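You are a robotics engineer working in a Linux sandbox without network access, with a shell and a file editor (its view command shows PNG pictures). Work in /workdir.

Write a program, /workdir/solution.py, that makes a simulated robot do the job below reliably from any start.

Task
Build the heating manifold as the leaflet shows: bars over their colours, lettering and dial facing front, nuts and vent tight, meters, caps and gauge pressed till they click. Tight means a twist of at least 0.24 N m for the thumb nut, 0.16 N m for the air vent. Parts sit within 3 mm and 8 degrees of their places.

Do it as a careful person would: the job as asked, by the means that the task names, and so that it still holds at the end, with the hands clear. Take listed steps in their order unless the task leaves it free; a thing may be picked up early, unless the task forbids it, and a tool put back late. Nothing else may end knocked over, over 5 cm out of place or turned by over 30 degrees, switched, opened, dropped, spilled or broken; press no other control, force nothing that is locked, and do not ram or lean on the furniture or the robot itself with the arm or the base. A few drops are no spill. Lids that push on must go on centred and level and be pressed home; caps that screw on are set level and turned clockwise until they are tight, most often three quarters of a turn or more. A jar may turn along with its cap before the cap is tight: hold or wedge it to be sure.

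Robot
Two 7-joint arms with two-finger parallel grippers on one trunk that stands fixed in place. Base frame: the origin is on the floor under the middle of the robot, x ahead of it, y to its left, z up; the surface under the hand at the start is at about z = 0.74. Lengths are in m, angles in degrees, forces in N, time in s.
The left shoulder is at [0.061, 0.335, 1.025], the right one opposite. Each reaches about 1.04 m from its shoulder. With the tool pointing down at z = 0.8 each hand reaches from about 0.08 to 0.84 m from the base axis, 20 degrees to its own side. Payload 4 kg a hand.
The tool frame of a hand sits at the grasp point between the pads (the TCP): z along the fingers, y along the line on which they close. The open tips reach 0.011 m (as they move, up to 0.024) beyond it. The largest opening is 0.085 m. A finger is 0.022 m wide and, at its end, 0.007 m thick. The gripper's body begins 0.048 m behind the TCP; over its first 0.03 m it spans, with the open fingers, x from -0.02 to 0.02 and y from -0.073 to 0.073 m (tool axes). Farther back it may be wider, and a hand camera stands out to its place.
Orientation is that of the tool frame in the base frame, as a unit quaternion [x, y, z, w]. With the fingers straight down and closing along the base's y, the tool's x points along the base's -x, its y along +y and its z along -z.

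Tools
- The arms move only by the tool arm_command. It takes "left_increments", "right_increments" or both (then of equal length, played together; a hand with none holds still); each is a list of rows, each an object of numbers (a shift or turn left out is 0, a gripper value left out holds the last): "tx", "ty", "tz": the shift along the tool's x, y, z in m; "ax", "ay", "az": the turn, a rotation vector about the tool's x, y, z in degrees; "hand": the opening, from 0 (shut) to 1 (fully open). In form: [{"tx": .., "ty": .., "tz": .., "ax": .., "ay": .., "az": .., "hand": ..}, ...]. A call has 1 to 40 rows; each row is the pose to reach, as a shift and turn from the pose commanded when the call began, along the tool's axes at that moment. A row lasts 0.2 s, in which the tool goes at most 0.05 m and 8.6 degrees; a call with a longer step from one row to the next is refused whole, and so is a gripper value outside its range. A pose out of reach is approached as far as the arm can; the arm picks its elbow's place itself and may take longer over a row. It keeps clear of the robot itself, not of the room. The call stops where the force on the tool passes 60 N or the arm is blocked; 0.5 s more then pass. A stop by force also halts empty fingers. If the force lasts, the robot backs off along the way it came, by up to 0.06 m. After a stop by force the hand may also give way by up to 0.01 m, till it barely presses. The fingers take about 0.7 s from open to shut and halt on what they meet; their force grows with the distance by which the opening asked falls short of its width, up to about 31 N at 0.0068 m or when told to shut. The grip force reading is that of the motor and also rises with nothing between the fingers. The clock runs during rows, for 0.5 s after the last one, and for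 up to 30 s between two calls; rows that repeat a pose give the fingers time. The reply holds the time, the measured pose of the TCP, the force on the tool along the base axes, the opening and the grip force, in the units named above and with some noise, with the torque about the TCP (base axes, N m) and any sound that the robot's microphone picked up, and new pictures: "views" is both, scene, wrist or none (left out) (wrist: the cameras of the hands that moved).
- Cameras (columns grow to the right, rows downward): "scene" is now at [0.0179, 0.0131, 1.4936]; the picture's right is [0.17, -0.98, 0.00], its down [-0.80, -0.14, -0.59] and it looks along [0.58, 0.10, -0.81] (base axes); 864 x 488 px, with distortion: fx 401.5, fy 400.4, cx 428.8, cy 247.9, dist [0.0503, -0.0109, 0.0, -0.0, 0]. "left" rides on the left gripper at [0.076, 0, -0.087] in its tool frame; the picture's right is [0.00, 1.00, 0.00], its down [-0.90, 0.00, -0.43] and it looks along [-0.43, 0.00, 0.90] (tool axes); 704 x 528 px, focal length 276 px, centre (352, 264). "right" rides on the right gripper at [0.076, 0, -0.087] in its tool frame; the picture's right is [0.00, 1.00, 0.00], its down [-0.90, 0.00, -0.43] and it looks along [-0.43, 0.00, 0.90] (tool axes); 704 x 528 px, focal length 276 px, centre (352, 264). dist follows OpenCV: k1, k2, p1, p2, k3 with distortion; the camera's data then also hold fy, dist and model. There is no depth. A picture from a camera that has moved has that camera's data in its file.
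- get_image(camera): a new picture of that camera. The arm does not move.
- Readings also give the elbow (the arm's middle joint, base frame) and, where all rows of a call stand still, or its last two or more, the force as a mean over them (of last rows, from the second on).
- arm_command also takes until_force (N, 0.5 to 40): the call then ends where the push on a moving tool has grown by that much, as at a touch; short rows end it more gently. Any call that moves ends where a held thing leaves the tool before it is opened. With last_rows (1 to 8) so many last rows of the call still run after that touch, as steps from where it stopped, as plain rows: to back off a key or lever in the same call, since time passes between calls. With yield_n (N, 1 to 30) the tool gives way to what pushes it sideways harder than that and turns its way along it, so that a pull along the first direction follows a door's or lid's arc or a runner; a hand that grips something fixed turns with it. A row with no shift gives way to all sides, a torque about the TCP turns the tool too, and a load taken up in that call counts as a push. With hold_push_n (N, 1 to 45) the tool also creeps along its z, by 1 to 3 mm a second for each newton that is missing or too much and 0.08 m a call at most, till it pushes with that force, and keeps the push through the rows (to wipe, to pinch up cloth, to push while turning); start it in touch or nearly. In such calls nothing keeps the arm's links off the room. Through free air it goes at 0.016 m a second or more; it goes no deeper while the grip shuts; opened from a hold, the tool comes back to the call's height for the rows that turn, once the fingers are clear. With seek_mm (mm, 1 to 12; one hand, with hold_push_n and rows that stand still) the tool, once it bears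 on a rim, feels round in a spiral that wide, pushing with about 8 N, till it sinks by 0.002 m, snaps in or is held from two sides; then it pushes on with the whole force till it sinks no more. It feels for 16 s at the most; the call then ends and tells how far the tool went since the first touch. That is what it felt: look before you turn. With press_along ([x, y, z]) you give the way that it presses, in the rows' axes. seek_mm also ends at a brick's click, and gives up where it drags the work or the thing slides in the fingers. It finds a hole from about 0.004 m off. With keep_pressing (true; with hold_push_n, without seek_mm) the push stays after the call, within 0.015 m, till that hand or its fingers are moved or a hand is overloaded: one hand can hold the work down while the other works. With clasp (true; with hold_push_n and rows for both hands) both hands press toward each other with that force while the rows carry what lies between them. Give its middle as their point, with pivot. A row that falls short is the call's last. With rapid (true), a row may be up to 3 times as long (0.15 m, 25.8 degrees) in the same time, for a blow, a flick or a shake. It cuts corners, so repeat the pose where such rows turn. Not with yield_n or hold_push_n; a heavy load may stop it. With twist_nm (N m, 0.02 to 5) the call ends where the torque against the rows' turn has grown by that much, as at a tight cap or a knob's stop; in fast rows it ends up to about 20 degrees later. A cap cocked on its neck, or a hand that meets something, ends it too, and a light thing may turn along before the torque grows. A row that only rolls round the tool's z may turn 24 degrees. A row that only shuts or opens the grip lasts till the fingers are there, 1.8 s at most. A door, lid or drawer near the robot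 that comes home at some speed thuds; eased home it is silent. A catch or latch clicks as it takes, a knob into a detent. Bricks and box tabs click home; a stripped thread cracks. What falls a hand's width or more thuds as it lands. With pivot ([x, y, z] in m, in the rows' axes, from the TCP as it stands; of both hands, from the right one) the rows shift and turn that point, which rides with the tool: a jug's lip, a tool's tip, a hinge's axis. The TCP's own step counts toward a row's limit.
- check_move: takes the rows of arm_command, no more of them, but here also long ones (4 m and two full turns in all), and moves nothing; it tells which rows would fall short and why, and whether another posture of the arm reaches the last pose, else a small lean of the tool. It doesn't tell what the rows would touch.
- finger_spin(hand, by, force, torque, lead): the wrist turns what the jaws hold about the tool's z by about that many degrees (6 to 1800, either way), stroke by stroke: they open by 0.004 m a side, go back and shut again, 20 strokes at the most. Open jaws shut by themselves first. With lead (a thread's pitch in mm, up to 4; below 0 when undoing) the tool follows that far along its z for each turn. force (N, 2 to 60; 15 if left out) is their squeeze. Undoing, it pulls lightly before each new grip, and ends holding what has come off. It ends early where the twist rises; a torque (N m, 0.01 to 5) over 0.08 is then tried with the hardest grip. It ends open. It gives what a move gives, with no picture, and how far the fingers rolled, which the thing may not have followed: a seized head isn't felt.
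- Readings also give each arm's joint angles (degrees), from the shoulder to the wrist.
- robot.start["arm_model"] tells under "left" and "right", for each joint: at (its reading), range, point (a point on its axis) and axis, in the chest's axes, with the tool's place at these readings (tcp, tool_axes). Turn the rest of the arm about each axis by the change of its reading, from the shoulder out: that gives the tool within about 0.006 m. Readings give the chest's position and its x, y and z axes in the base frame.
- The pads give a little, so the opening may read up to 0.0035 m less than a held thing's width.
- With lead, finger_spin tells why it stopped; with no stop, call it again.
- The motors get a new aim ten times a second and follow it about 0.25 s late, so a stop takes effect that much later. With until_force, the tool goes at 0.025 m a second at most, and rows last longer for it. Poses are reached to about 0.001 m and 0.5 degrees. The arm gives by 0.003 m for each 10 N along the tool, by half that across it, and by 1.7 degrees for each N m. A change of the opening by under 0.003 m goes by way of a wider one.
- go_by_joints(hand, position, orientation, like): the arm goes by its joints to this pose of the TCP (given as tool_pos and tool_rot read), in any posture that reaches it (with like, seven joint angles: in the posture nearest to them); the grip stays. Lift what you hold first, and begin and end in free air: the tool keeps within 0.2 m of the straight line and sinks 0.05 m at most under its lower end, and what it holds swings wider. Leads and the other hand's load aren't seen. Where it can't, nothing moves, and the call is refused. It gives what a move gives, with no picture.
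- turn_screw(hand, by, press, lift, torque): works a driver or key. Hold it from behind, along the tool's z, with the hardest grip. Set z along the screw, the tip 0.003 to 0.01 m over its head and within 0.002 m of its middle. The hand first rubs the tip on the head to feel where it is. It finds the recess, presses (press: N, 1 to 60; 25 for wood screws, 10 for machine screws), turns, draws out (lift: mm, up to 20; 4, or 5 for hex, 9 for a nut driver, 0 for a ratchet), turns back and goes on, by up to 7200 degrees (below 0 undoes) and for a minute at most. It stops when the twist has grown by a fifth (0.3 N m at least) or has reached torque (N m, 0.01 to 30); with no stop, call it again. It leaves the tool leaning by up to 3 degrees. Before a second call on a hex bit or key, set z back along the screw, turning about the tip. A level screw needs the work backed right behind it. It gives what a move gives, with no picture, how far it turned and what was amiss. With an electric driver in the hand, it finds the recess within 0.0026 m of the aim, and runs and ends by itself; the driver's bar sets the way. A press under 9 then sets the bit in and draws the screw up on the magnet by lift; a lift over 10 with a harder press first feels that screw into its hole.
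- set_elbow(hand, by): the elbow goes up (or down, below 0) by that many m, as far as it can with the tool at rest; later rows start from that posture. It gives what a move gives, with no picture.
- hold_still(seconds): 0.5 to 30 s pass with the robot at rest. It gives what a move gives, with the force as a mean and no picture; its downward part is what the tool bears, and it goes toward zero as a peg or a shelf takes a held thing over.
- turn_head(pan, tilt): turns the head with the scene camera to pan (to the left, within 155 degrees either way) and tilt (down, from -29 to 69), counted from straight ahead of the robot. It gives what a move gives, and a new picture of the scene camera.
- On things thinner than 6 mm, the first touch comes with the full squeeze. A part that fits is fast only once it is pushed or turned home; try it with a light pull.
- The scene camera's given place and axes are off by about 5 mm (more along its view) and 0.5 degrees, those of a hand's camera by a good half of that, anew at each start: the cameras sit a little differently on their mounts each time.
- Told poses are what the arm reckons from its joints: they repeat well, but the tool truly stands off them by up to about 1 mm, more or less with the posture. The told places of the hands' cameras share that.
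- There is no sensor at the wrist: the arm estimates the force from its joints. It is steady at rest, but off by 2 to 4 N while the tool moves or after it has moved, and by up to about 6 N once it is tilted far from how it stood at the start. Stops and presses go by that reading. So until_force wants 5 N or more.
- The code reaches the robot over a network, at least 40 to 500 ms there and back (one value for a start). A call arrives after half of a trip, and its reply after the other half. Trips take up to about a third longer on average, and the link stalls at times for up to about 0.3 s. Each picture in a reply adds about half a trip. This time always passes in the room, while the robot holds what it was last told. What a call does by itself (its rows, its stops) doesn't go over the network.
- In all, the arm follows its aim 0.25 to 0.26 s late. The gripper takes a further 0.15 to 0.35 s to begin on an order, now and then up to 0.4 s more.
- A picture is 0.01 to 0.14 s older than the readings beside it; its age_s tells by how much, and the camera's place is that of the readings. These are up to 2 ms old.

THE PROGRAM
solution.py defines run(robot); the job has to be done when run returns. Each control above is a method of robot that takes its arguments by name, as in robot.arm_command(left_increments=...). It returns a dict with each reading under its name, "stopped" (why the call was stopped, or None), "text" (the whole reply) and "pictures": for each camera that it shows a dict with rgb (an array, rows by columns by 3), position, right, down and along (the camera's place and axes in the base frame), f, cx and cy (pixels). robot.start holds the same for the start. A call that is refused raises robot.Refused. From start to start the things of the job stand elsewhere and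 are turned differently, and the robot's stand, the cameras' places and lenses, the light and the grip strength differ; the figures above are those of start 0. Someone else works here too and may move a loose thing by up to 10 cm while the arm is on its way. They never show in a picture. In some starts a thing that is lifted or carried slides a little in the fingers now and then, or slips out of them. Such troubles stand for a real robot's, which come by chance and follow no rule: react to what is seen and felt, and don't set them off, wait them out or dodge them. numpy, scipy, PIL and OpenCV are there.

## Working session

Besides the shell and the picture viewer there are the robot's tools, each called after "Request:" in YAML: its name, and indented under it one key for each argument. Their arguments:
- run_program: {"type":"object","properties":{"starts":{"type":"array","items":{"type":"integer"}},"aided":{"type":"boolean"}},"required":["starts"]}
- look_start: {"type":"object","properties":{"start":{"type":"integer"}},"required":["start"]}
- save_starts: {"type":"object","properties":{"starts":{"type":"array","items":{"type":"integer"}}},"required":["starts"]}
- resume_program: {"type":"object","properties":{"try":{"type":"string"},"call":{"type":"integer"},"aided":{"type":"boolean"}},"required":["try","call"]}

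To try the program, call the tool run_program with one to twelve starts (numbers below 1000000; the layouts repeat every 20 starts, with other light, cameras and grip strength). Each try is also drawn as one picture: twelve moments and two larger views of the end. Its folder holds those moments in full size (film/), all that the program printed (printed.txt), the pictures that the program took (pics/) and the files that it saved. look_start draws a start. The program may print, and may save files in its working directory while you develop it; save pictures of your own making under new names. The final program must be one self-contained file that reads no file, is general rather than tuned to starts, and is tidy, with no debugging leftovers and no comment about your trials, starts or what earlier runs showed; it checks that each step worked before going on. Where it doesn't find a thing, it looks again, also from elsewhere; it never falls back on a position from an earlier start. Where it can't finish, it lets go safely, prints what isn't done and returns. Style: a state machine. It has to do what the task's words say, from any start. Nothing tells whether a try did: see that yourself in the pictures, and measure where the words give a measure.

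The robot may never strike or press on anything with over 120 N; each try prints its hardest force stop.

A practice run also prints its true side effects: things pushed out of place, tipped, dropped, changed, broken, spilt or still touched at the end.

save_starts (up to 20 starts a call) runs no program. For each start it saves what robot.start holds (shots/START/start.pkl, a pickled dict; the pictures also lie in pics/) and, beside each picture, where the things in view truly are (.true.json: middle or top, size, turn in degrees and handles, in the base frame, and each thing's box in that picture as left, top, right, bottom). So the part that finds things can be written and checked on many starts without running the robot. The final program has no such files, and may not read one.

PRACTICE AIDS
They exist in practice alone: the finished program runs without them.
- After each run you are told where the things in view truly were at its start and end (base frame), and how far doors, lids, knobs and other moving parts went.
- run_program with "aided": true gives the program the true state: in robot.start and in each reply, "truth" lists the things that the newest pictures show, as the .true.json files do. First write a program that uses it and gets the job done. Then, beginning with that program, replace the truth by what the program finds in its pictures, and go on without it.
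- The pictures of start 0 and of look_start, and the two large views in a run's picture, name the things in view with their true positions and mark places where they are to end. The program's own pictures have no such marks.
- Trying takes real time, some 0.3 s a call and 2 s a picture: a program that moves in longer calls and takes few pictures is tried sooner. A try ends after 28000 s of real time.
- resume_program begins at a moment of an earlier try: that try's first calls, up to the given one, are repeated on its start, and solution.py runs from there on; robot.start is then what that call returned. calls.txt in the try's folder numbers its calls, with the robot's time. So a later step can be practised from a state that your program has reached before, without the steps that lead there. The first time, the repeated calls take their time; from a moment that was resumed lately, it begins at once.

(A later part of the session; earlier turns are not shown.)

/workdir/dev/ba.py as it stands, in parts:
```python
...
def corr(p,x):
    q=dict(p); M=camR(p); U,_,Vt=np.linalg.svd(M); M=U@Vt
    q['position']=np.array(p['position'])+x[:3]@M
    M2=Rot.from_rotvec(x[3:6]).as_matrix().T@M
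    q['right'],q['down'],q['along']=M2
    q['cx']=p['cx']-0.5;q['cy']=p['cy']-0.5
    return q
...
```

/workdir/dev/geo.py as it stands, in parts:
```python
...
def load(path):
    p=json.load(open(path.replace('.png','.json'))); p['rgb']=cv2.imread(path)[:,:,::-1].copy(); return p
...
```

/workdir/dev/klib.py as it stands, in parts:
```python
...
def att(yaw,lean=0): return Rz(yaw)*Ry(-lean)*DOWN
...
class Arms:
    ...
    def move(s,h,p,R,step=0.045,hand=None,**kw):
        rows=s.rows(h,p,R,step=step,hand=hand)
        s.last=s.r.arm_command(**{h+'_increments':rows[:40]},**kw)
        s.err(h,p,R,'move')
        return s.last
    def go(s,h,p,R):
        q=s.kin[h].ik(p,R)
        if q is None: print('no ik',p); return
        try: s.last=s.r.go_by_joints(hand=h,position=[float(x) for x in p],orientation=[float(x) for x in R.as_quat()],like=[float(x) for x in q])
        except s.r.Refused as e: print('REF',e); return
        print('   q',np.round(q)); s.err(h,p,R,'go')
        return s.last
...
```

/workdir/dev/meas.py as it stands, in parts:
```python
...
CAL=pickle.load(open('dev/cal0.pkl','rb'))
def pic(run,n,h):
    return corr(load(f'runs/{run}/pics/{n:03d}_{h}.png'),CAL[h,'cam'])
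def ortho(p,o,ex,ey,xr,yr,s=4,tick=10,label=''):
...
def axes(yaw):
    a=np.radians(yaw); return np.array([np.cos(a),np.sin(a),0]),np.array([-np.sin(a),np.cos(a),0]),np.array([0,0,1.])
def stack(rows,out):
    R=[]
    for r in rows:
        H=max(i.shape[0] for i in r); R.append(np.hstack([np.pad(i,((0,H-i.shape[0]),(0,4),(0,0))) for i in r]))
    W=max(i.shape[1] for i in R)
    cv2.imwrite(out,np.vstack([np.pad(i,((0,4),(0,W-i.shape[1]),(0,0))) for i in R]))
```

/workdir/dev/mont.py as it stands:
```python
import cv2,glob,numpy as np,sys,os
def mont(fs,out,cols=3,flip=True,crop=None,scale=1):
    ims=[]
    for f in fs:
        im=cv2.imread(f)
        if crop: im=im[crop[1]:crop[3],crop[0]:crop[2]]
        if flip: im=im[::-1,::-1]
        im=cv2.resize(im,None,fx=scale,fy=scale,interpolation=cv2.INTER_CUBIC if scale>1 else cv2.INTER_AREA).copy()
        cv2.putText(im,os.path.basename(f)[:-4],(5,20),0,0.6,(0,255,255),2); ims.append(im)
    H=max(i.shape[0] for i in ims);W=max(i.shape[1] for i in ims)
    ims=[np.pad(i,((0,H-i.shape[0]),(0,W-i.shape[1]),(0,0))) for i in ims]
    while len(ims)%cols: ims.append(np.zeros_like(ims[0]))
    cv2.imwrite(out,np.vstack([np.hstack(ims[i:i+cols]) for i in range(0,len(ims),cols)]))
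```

View /workdir/dev/a.png

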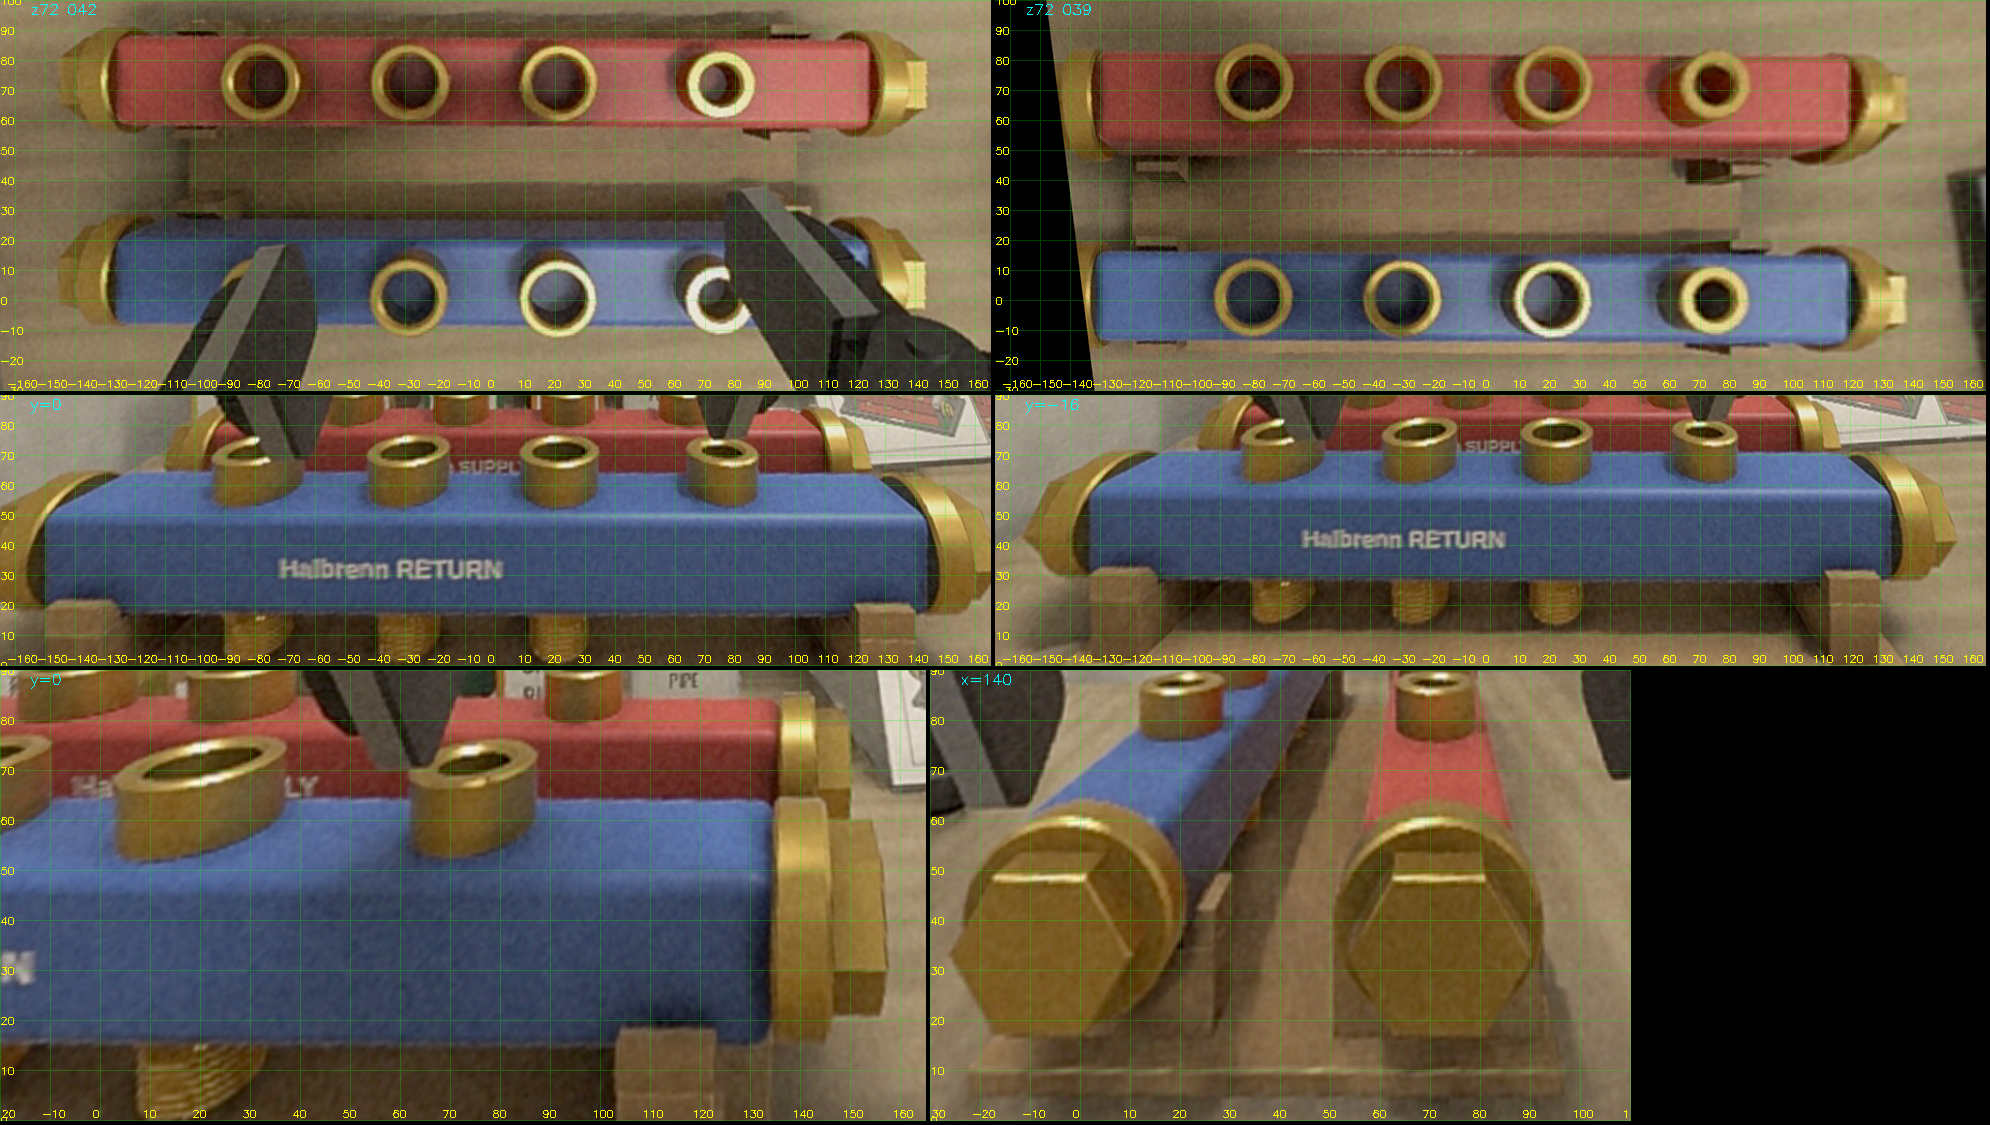

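```bash
cd /workdir && python3 -c "
import sys; sys.path.insert(0,'dev')
from meas import *
r='004_start0';q='005_start0'
ez=np.array([0,0,1.])
def side(p,c,w=25,h=50,s=7,label=''):
    c=np.array([c[0],c[1],0.74]); d=c-np.array(p['position']); d[2]=0; d/=np.linalg.norm(d)
    return ortho(p,c,np.cross(d,ez),ez,(-w,w),(-10,h),s,tick=5,label=label+' el %.0f'%np.degrees(np.arctan2(p['position'][2]-0.76,np.linalg.norm((c-p['position'])[:2]))))
ex,ey,_=axes(85)
a=ortho(pic(q,51,'left'),[0.464,0.347,0.756],ey,-ex,(-75,75),(-20,20),5,label='strap z16')
b=ortho(pic(r,46,'left'),np.array([0.464,0.347,0.74])-0.01*ex,-ey,ez,(-10,75),(-10,30),5,label='strap side')
c=ortho(pic(q,56,'left'),[0.437,0.448,0.758],[1,0,0],[0,1,0],(-25,25),(-25,25),5,label='nut')
d=side(pic(r,62,'right'),[0.438,-0.07],h=45,label='insert')
e=side(pic(r,72,'right'),[0.561,-0.182],label='cap')
f=ortho(pic(q,94,'right'),[0.493,-0.203,0.764],[1,0,0],[0,1,0],(-25,25),(-25,25),7,label='collar')
g=ortho(pic(q,99,'right'),[0.438,-0.07,0.764],[1,0,0],[0,1,0],(-25,25),(-25,25),7,label='insert z24')
h=side(pic(r,77,'right'),[0.735,-0.2],h=80,label='meter')
ex,ey,_=axes(-93); o=np.array([0.732,-0.26,0.74])
i=ortho(pic(r,82,'right'),o+0.12*ex,ex,ez,(-30,30),(-10,90),6,label='gauge')
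j=ortho(pic(r,92,'right'),o+0.12*ex,-ey,ez,(-25,90),(-10,90),6,label='gauge side')
stack([[a,b,c],[d,e,f,g],[h,i,j]],'dev/a.png')
a=ortho(pic(q,84,'right'),o+0.022*ez,ex,ey,(-100,160),(-100,40),4,label='rack z22')
b=ortho(pic(q,87,'right'),o+0.022*ez,ex,ey,(-100,160),(-100,40),4,label='rack z22')
stack([[a],[b]],'dev/b.png')
"
```

```text
(no output)
```

View /workdir/dev/a.png

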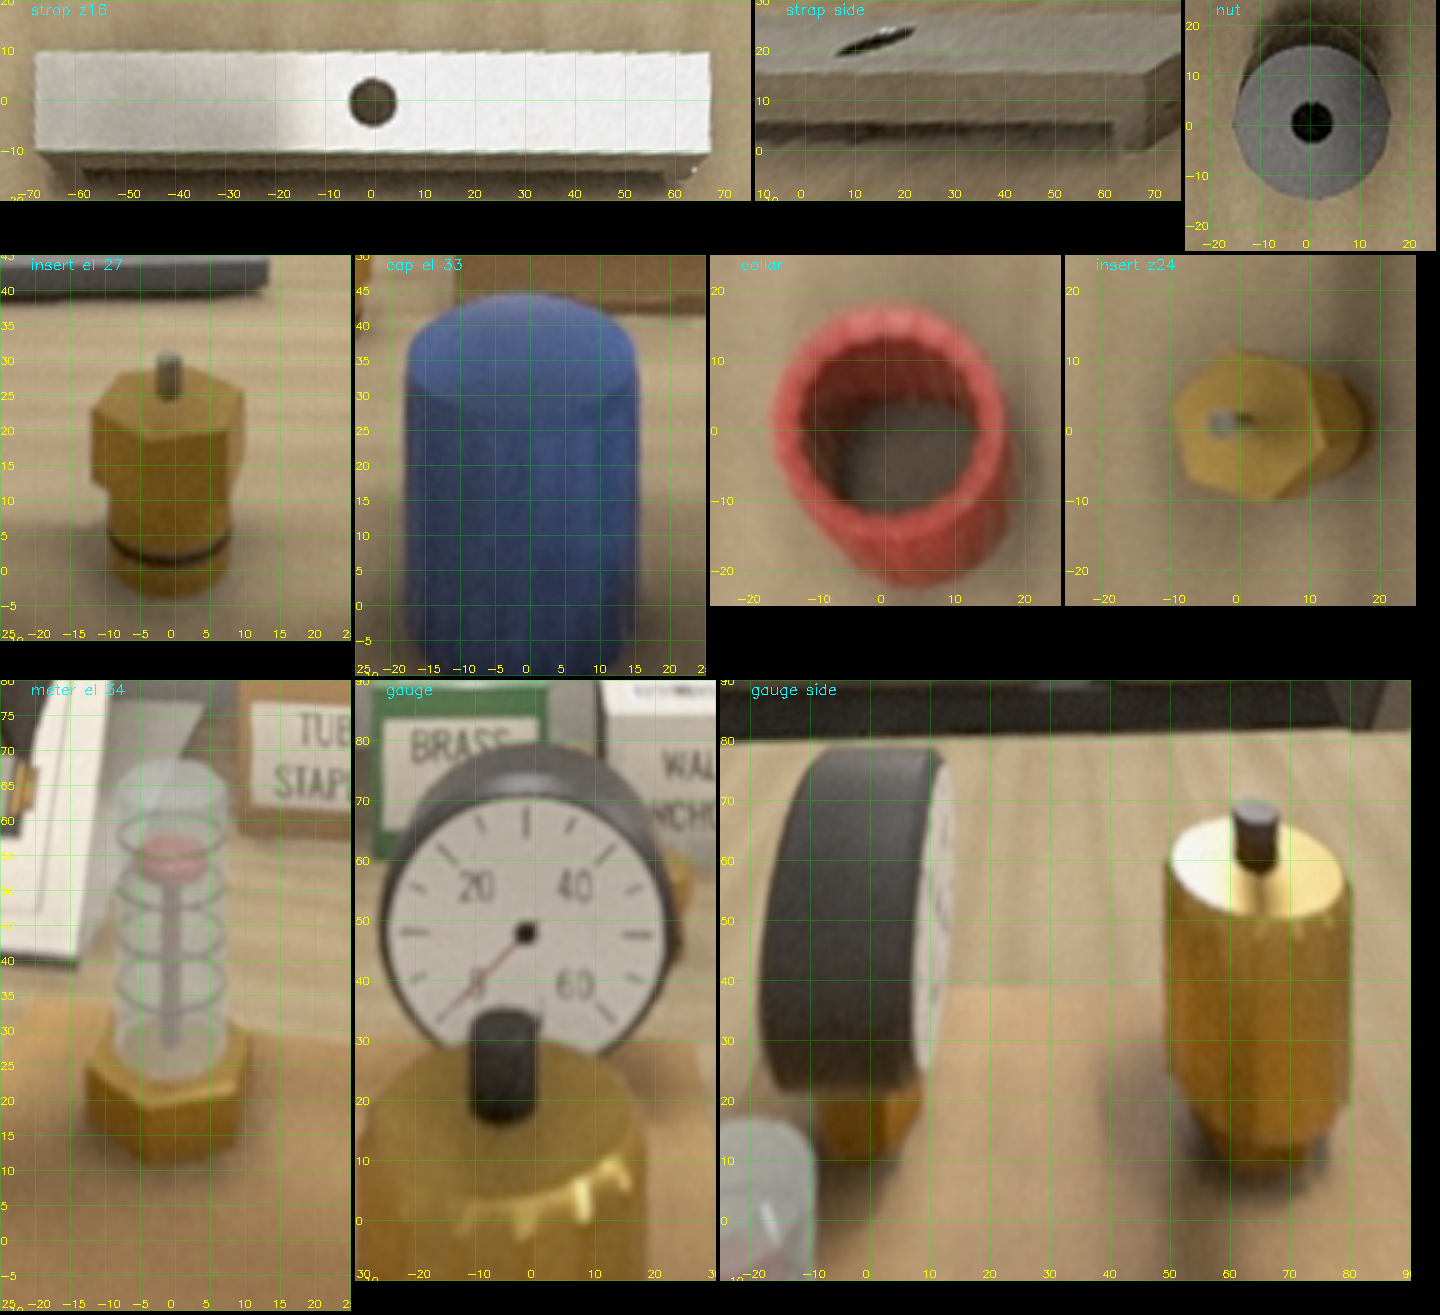

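View /workdir/dev/b.png

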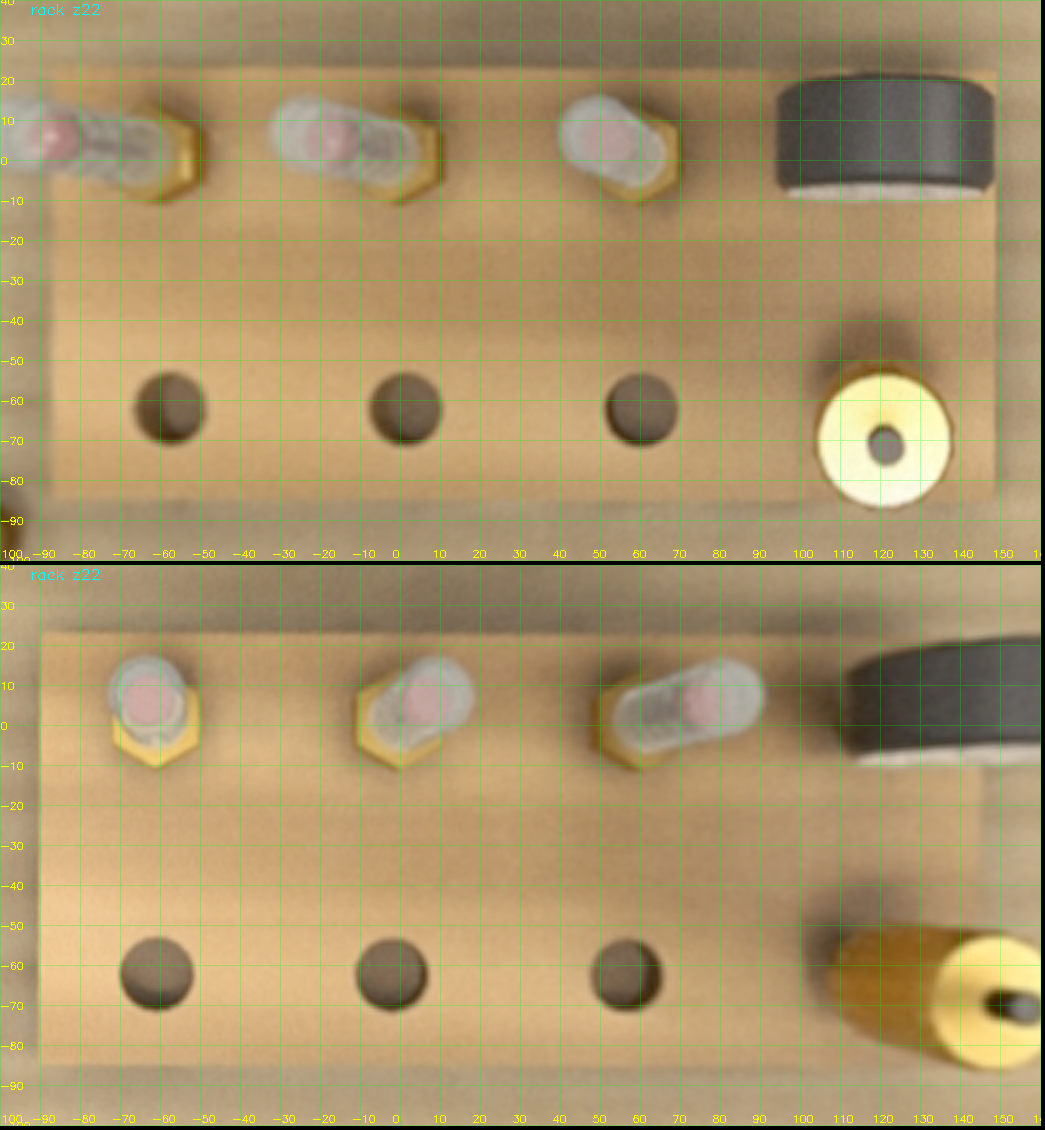

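```bash
cd /workdir
cat dev/klib.py > solution.py && cat >> solution.py <<'EOF'
def run(robot):
    A=Arms(robot)
    A.move('right',[0.40,-0.35,1.0],att(0))
    A.move('left',[0.33,0.12,0.93],att(0))
    for w in (1.0,0.6,0.4,0.2,0.0):
        A.last=robot.arm_command(left_increments=[{'hand':w}],right_increments=[{'hand':w}])
        A.pic('left');A.pic('right')
    A.last=robot.arm_command(left_increments=[{'hand':1}],right_increments=[{'hand':1}])
    A.move('left',[0.45,0.12,0.95],att(90))
    A.go('right',[0.45,-0.03,0.98],att(90,55))
    for w in (1.0,0.5,0.25):
        A.last=robot.arm_command(left_increments=[{'hand':w}])
        A.pic('right')
    A.move('left',[0.45,0.15,0.95],att(0))
    A.pic('right')
    A.move('right',[0.45,-0.15,1.0],att(90,20))
    A.move('left',[0.45,0.35,1.0],att(0),hand=1)
    A.move('right',[0.55,-0.1,1.0],att(45,20))
    for y,z in ((0.14,0.92),(-0.05,0.92),(-0.05,0.85)):
        R=att(10,38); c=np.array([0.72-(0.92-z)*0.55,y,z+0.035])
        A.move('right',c-R.apply([0.076,0,-0.087]),R); A.pic('right')
    pickle.dump(A.log,open('log.pkl','wb'))
EOF
```

```text
(no output)
```

Request:
run_program:
  starts: [0]
  aided: true

```text
start 0: the program ran to its end; ended at 49 s after 37 calls; force stops 0; side effects: none; picture: runs/006_start0/film.png
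truly, at the start (base frame, m): manifold bracket middle [0.616, 0.057, 0.789], turned -87.0 degrees; red manifold bar middle [0.738, 0.44, 0.78], turned -97.0 degrees; blue manifold bar middle [0.666, 0.449, 0.78], turned -97.0 degrees; clamp strap middle [0.464, 0.347, 0.748], turned 85.0 degrees; clamp strap middle [0.363, 0.064, 0.748], turned -169.0 degrees; red lock collar middle [0.482, 0.123, 0.752], turned 165.0 degrees; valve insert middle [0.438, -0.07, 0.755], turned 133.0 degrees; red lock collar middle [0.493, -0.203, 0.752], turned -5.0 degrees; valve insert middle [0.809, -0.411, 0.755], turned -171.0 degrees; red lock collar middle [0.826, -0.283, 0.752], turned -145.0 degrees; valve insert middle [0.638, -0.136, 0.755], turned -61.0 degrees; thumb nut middle [0.437, 0.448, 0.749], turned -100.0 degrees; thumb nut middle [0.545, 0.473, 0.749], turned -97.0 degrees; flow meter middle [0.735, -0.2, 0.775], turned -93.0 degrees; blue valve cap middle [0.561, -0.182, 0.759], turned 29.0 degrees; flow meter middle [0.732, -0.26, 0.775], turned -93.0 degrees
truly, at the end (base frame, m): manifold bracket middle [0.616, 0.057, 0.789], turned -87.0 degrees; red manifold bar middle [0.738, 0.44, 0.78], turned -97.0 degrees; blue manifold bar middle [0.666, 0.449, 0.78], turned -97.0 degrees; clamp strap middle [0.464, 0.347, 0.748], turned 85.0 degrees; clamp strap middle [0.363, 0.064, 0.748], turned -169.0 degrees; red lock collar middle [0.482, 0.123, 0.752], turned 165.0 degrees; valve insert middle [0.438, -0.07, 0.755], turned 133.0 degrees; red lock collar middle [0.493, -0.203, 0.752], turned -5.0 degrees; valve insert middle [0.809, -0.411, 0.755], turned -171.0 degrees; red lock collar middle [0.826, -0.283, 0.752], turned -145.0 degrees; thumb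 nut middle [0.437, 0.448, 0.749], turned -100.0 degrees; thumb nut middle [0.545, 0.473, 0.749], turned -97.0 degrees; flow meter middle [0.735, -0.2, 0.775], turned -93.0 degrees; blue valve cap middle [0.561, -0.182, 0.759], turned 29.0 degrees; flow meter middle [0.732, -0.26, 0.775], turned -93.0 degrees; blue valve cap middle [0.557, -0.239, 0.759], turned -83.0 degrees
move right t 1.4 err [-0.1  0.3 -0.6] [0.23 0.   0.  ] [-60.5, 23.5, -76.7, 105.9, 24.2, 70.1, 156.3] [-0.2, 0.4, 1.7] 
move left t 3.2 err [-0.9 -0.1  0.5] [ 0.   -0.11  0.  ] [16.1, 15.0, -26.5, 114.6, 8.5, 52.1, 133.0] [1.6, 0.3, -2.9] 
move left t 17.6 err [ 0.2  0.1 -0.4] [-0.16  0.    0.  ] [25.9, 23.6, -3.1, 95.3, 1.3, 61.1, 60.7] [1.3, -0.7, -0.8] 
   q [  7.  27.   0. 113. -70.  60. -47.]
go right t 28.7 err [-0.7 -0.2  0. ] [ 0.02 -0.22 -0.11] [5.3, 27.0, -1.9, 113.5, -69.9, 58.8, -47.1] [-0.5, 0.0, 0.6] 
move left t 36.2 err [ 0.1  0.1 -0.4] [ 0.   -0.23  0.23] [6.9, 24.1, -25.1, 97.4, 11.6, 60.9, 144.2] [4.1, 0.9, 0.2] 
move right t 38.1 err [ 0.8  0.  -0.4] [0.2  0.1  0.35] [18.2, 16.0, 10.0, 100.5, -25.7, 63.3, -86.7] [-0.2, 0.5, 0.2] 
move left t 40.0 err [1.  0.1 0.6] [-0.11  0.    0.23] [-23.8, 16.1, -26.5, 98.2, 7.6, 67.5, 175.1] [2.1, 0.7, -0.7] 
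move right t 42.2 err [ 0.3 -0.4 -0.3] [ 0.1  -0.03 -0.09] [34.4, 21.9, 20.0, 92.6, -21.8, 50.6, -140.4] [0.4, -0.5, -0.8] 
move right t 45.8 err [-57.4 -54.3  12.5] [-1.86  3.58  6.87] [53.9, 71.2, 83.2, 40.6, -74.2, 65.8, -175.5] [0.1, -0.6, -0.5] 
move right t 47.6 err [ 0.2 -0.   0.6] [ 0.16 -0.06  0.12] [48.7, 70.2, 80.7, 54.9, -80.0, 57.5, -161.6] [0.0, 2.0, 0.7] 
move right t 49.1 err [-0.3  0.1 -0.1] [ 0.06 -0.21  0.09] [55.3, 72.7, 76.9, 69.9, -86.8, 49.4, -151.1] [0.3, 1.4, -1.0]
```

```bash
cd /workdir && python3 -c "
import sys; sys.path.insert(0,'dev')
from meas import *
L=pickle.load(open('runs/006_start0/log.pkl','rb'))
def P(i): 
    c,r,l=L[i]; return corr(r['pictures'][c],CAL[c,'cam'])
def T(i,h): 
    l=L[i][2]; return np.array(l[h+'_tool_pos']),Rot.from_quat(l[h+'_tool_rot']).as_matrix(),l[h+'_gripper_width']
row=[]
for i in (10,11,12):
    o,M,w=T(i,'left'); print(w)
    row.append(ortho(P(i),o+0.011*M[:,0],M[:,1],-M[:,2],(-85,85),(-35,125),3,label='w%.1f'%(w*1000)))
o,M,w=T(13,'left')
r2=[ortho(P(13),o,M[:,0],-M[:,2],(-60,115),(-35,200),2,tick=20,label='side')]
for i in (0,4):
    o,M,w=T(i,'left'); print(w)
    r2.append(ortho(P(i),o+0.011*M[:,0],M[:,1],-M[:,2],(-70,70),(-35,50),4,label='own x=11 w%.1f'%(w*1000)))
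stack([row,r2],'dev/a.png')
im=np.hstack([L[i][1]['pictures']['right']['rgb'][::-1,::-1,::-1] for i in (15,16)])
cv2.imwrite('dev/b.png',im)
"
```

```text
0.0852
0.0432
0.0213
0.0852
0.0345
```

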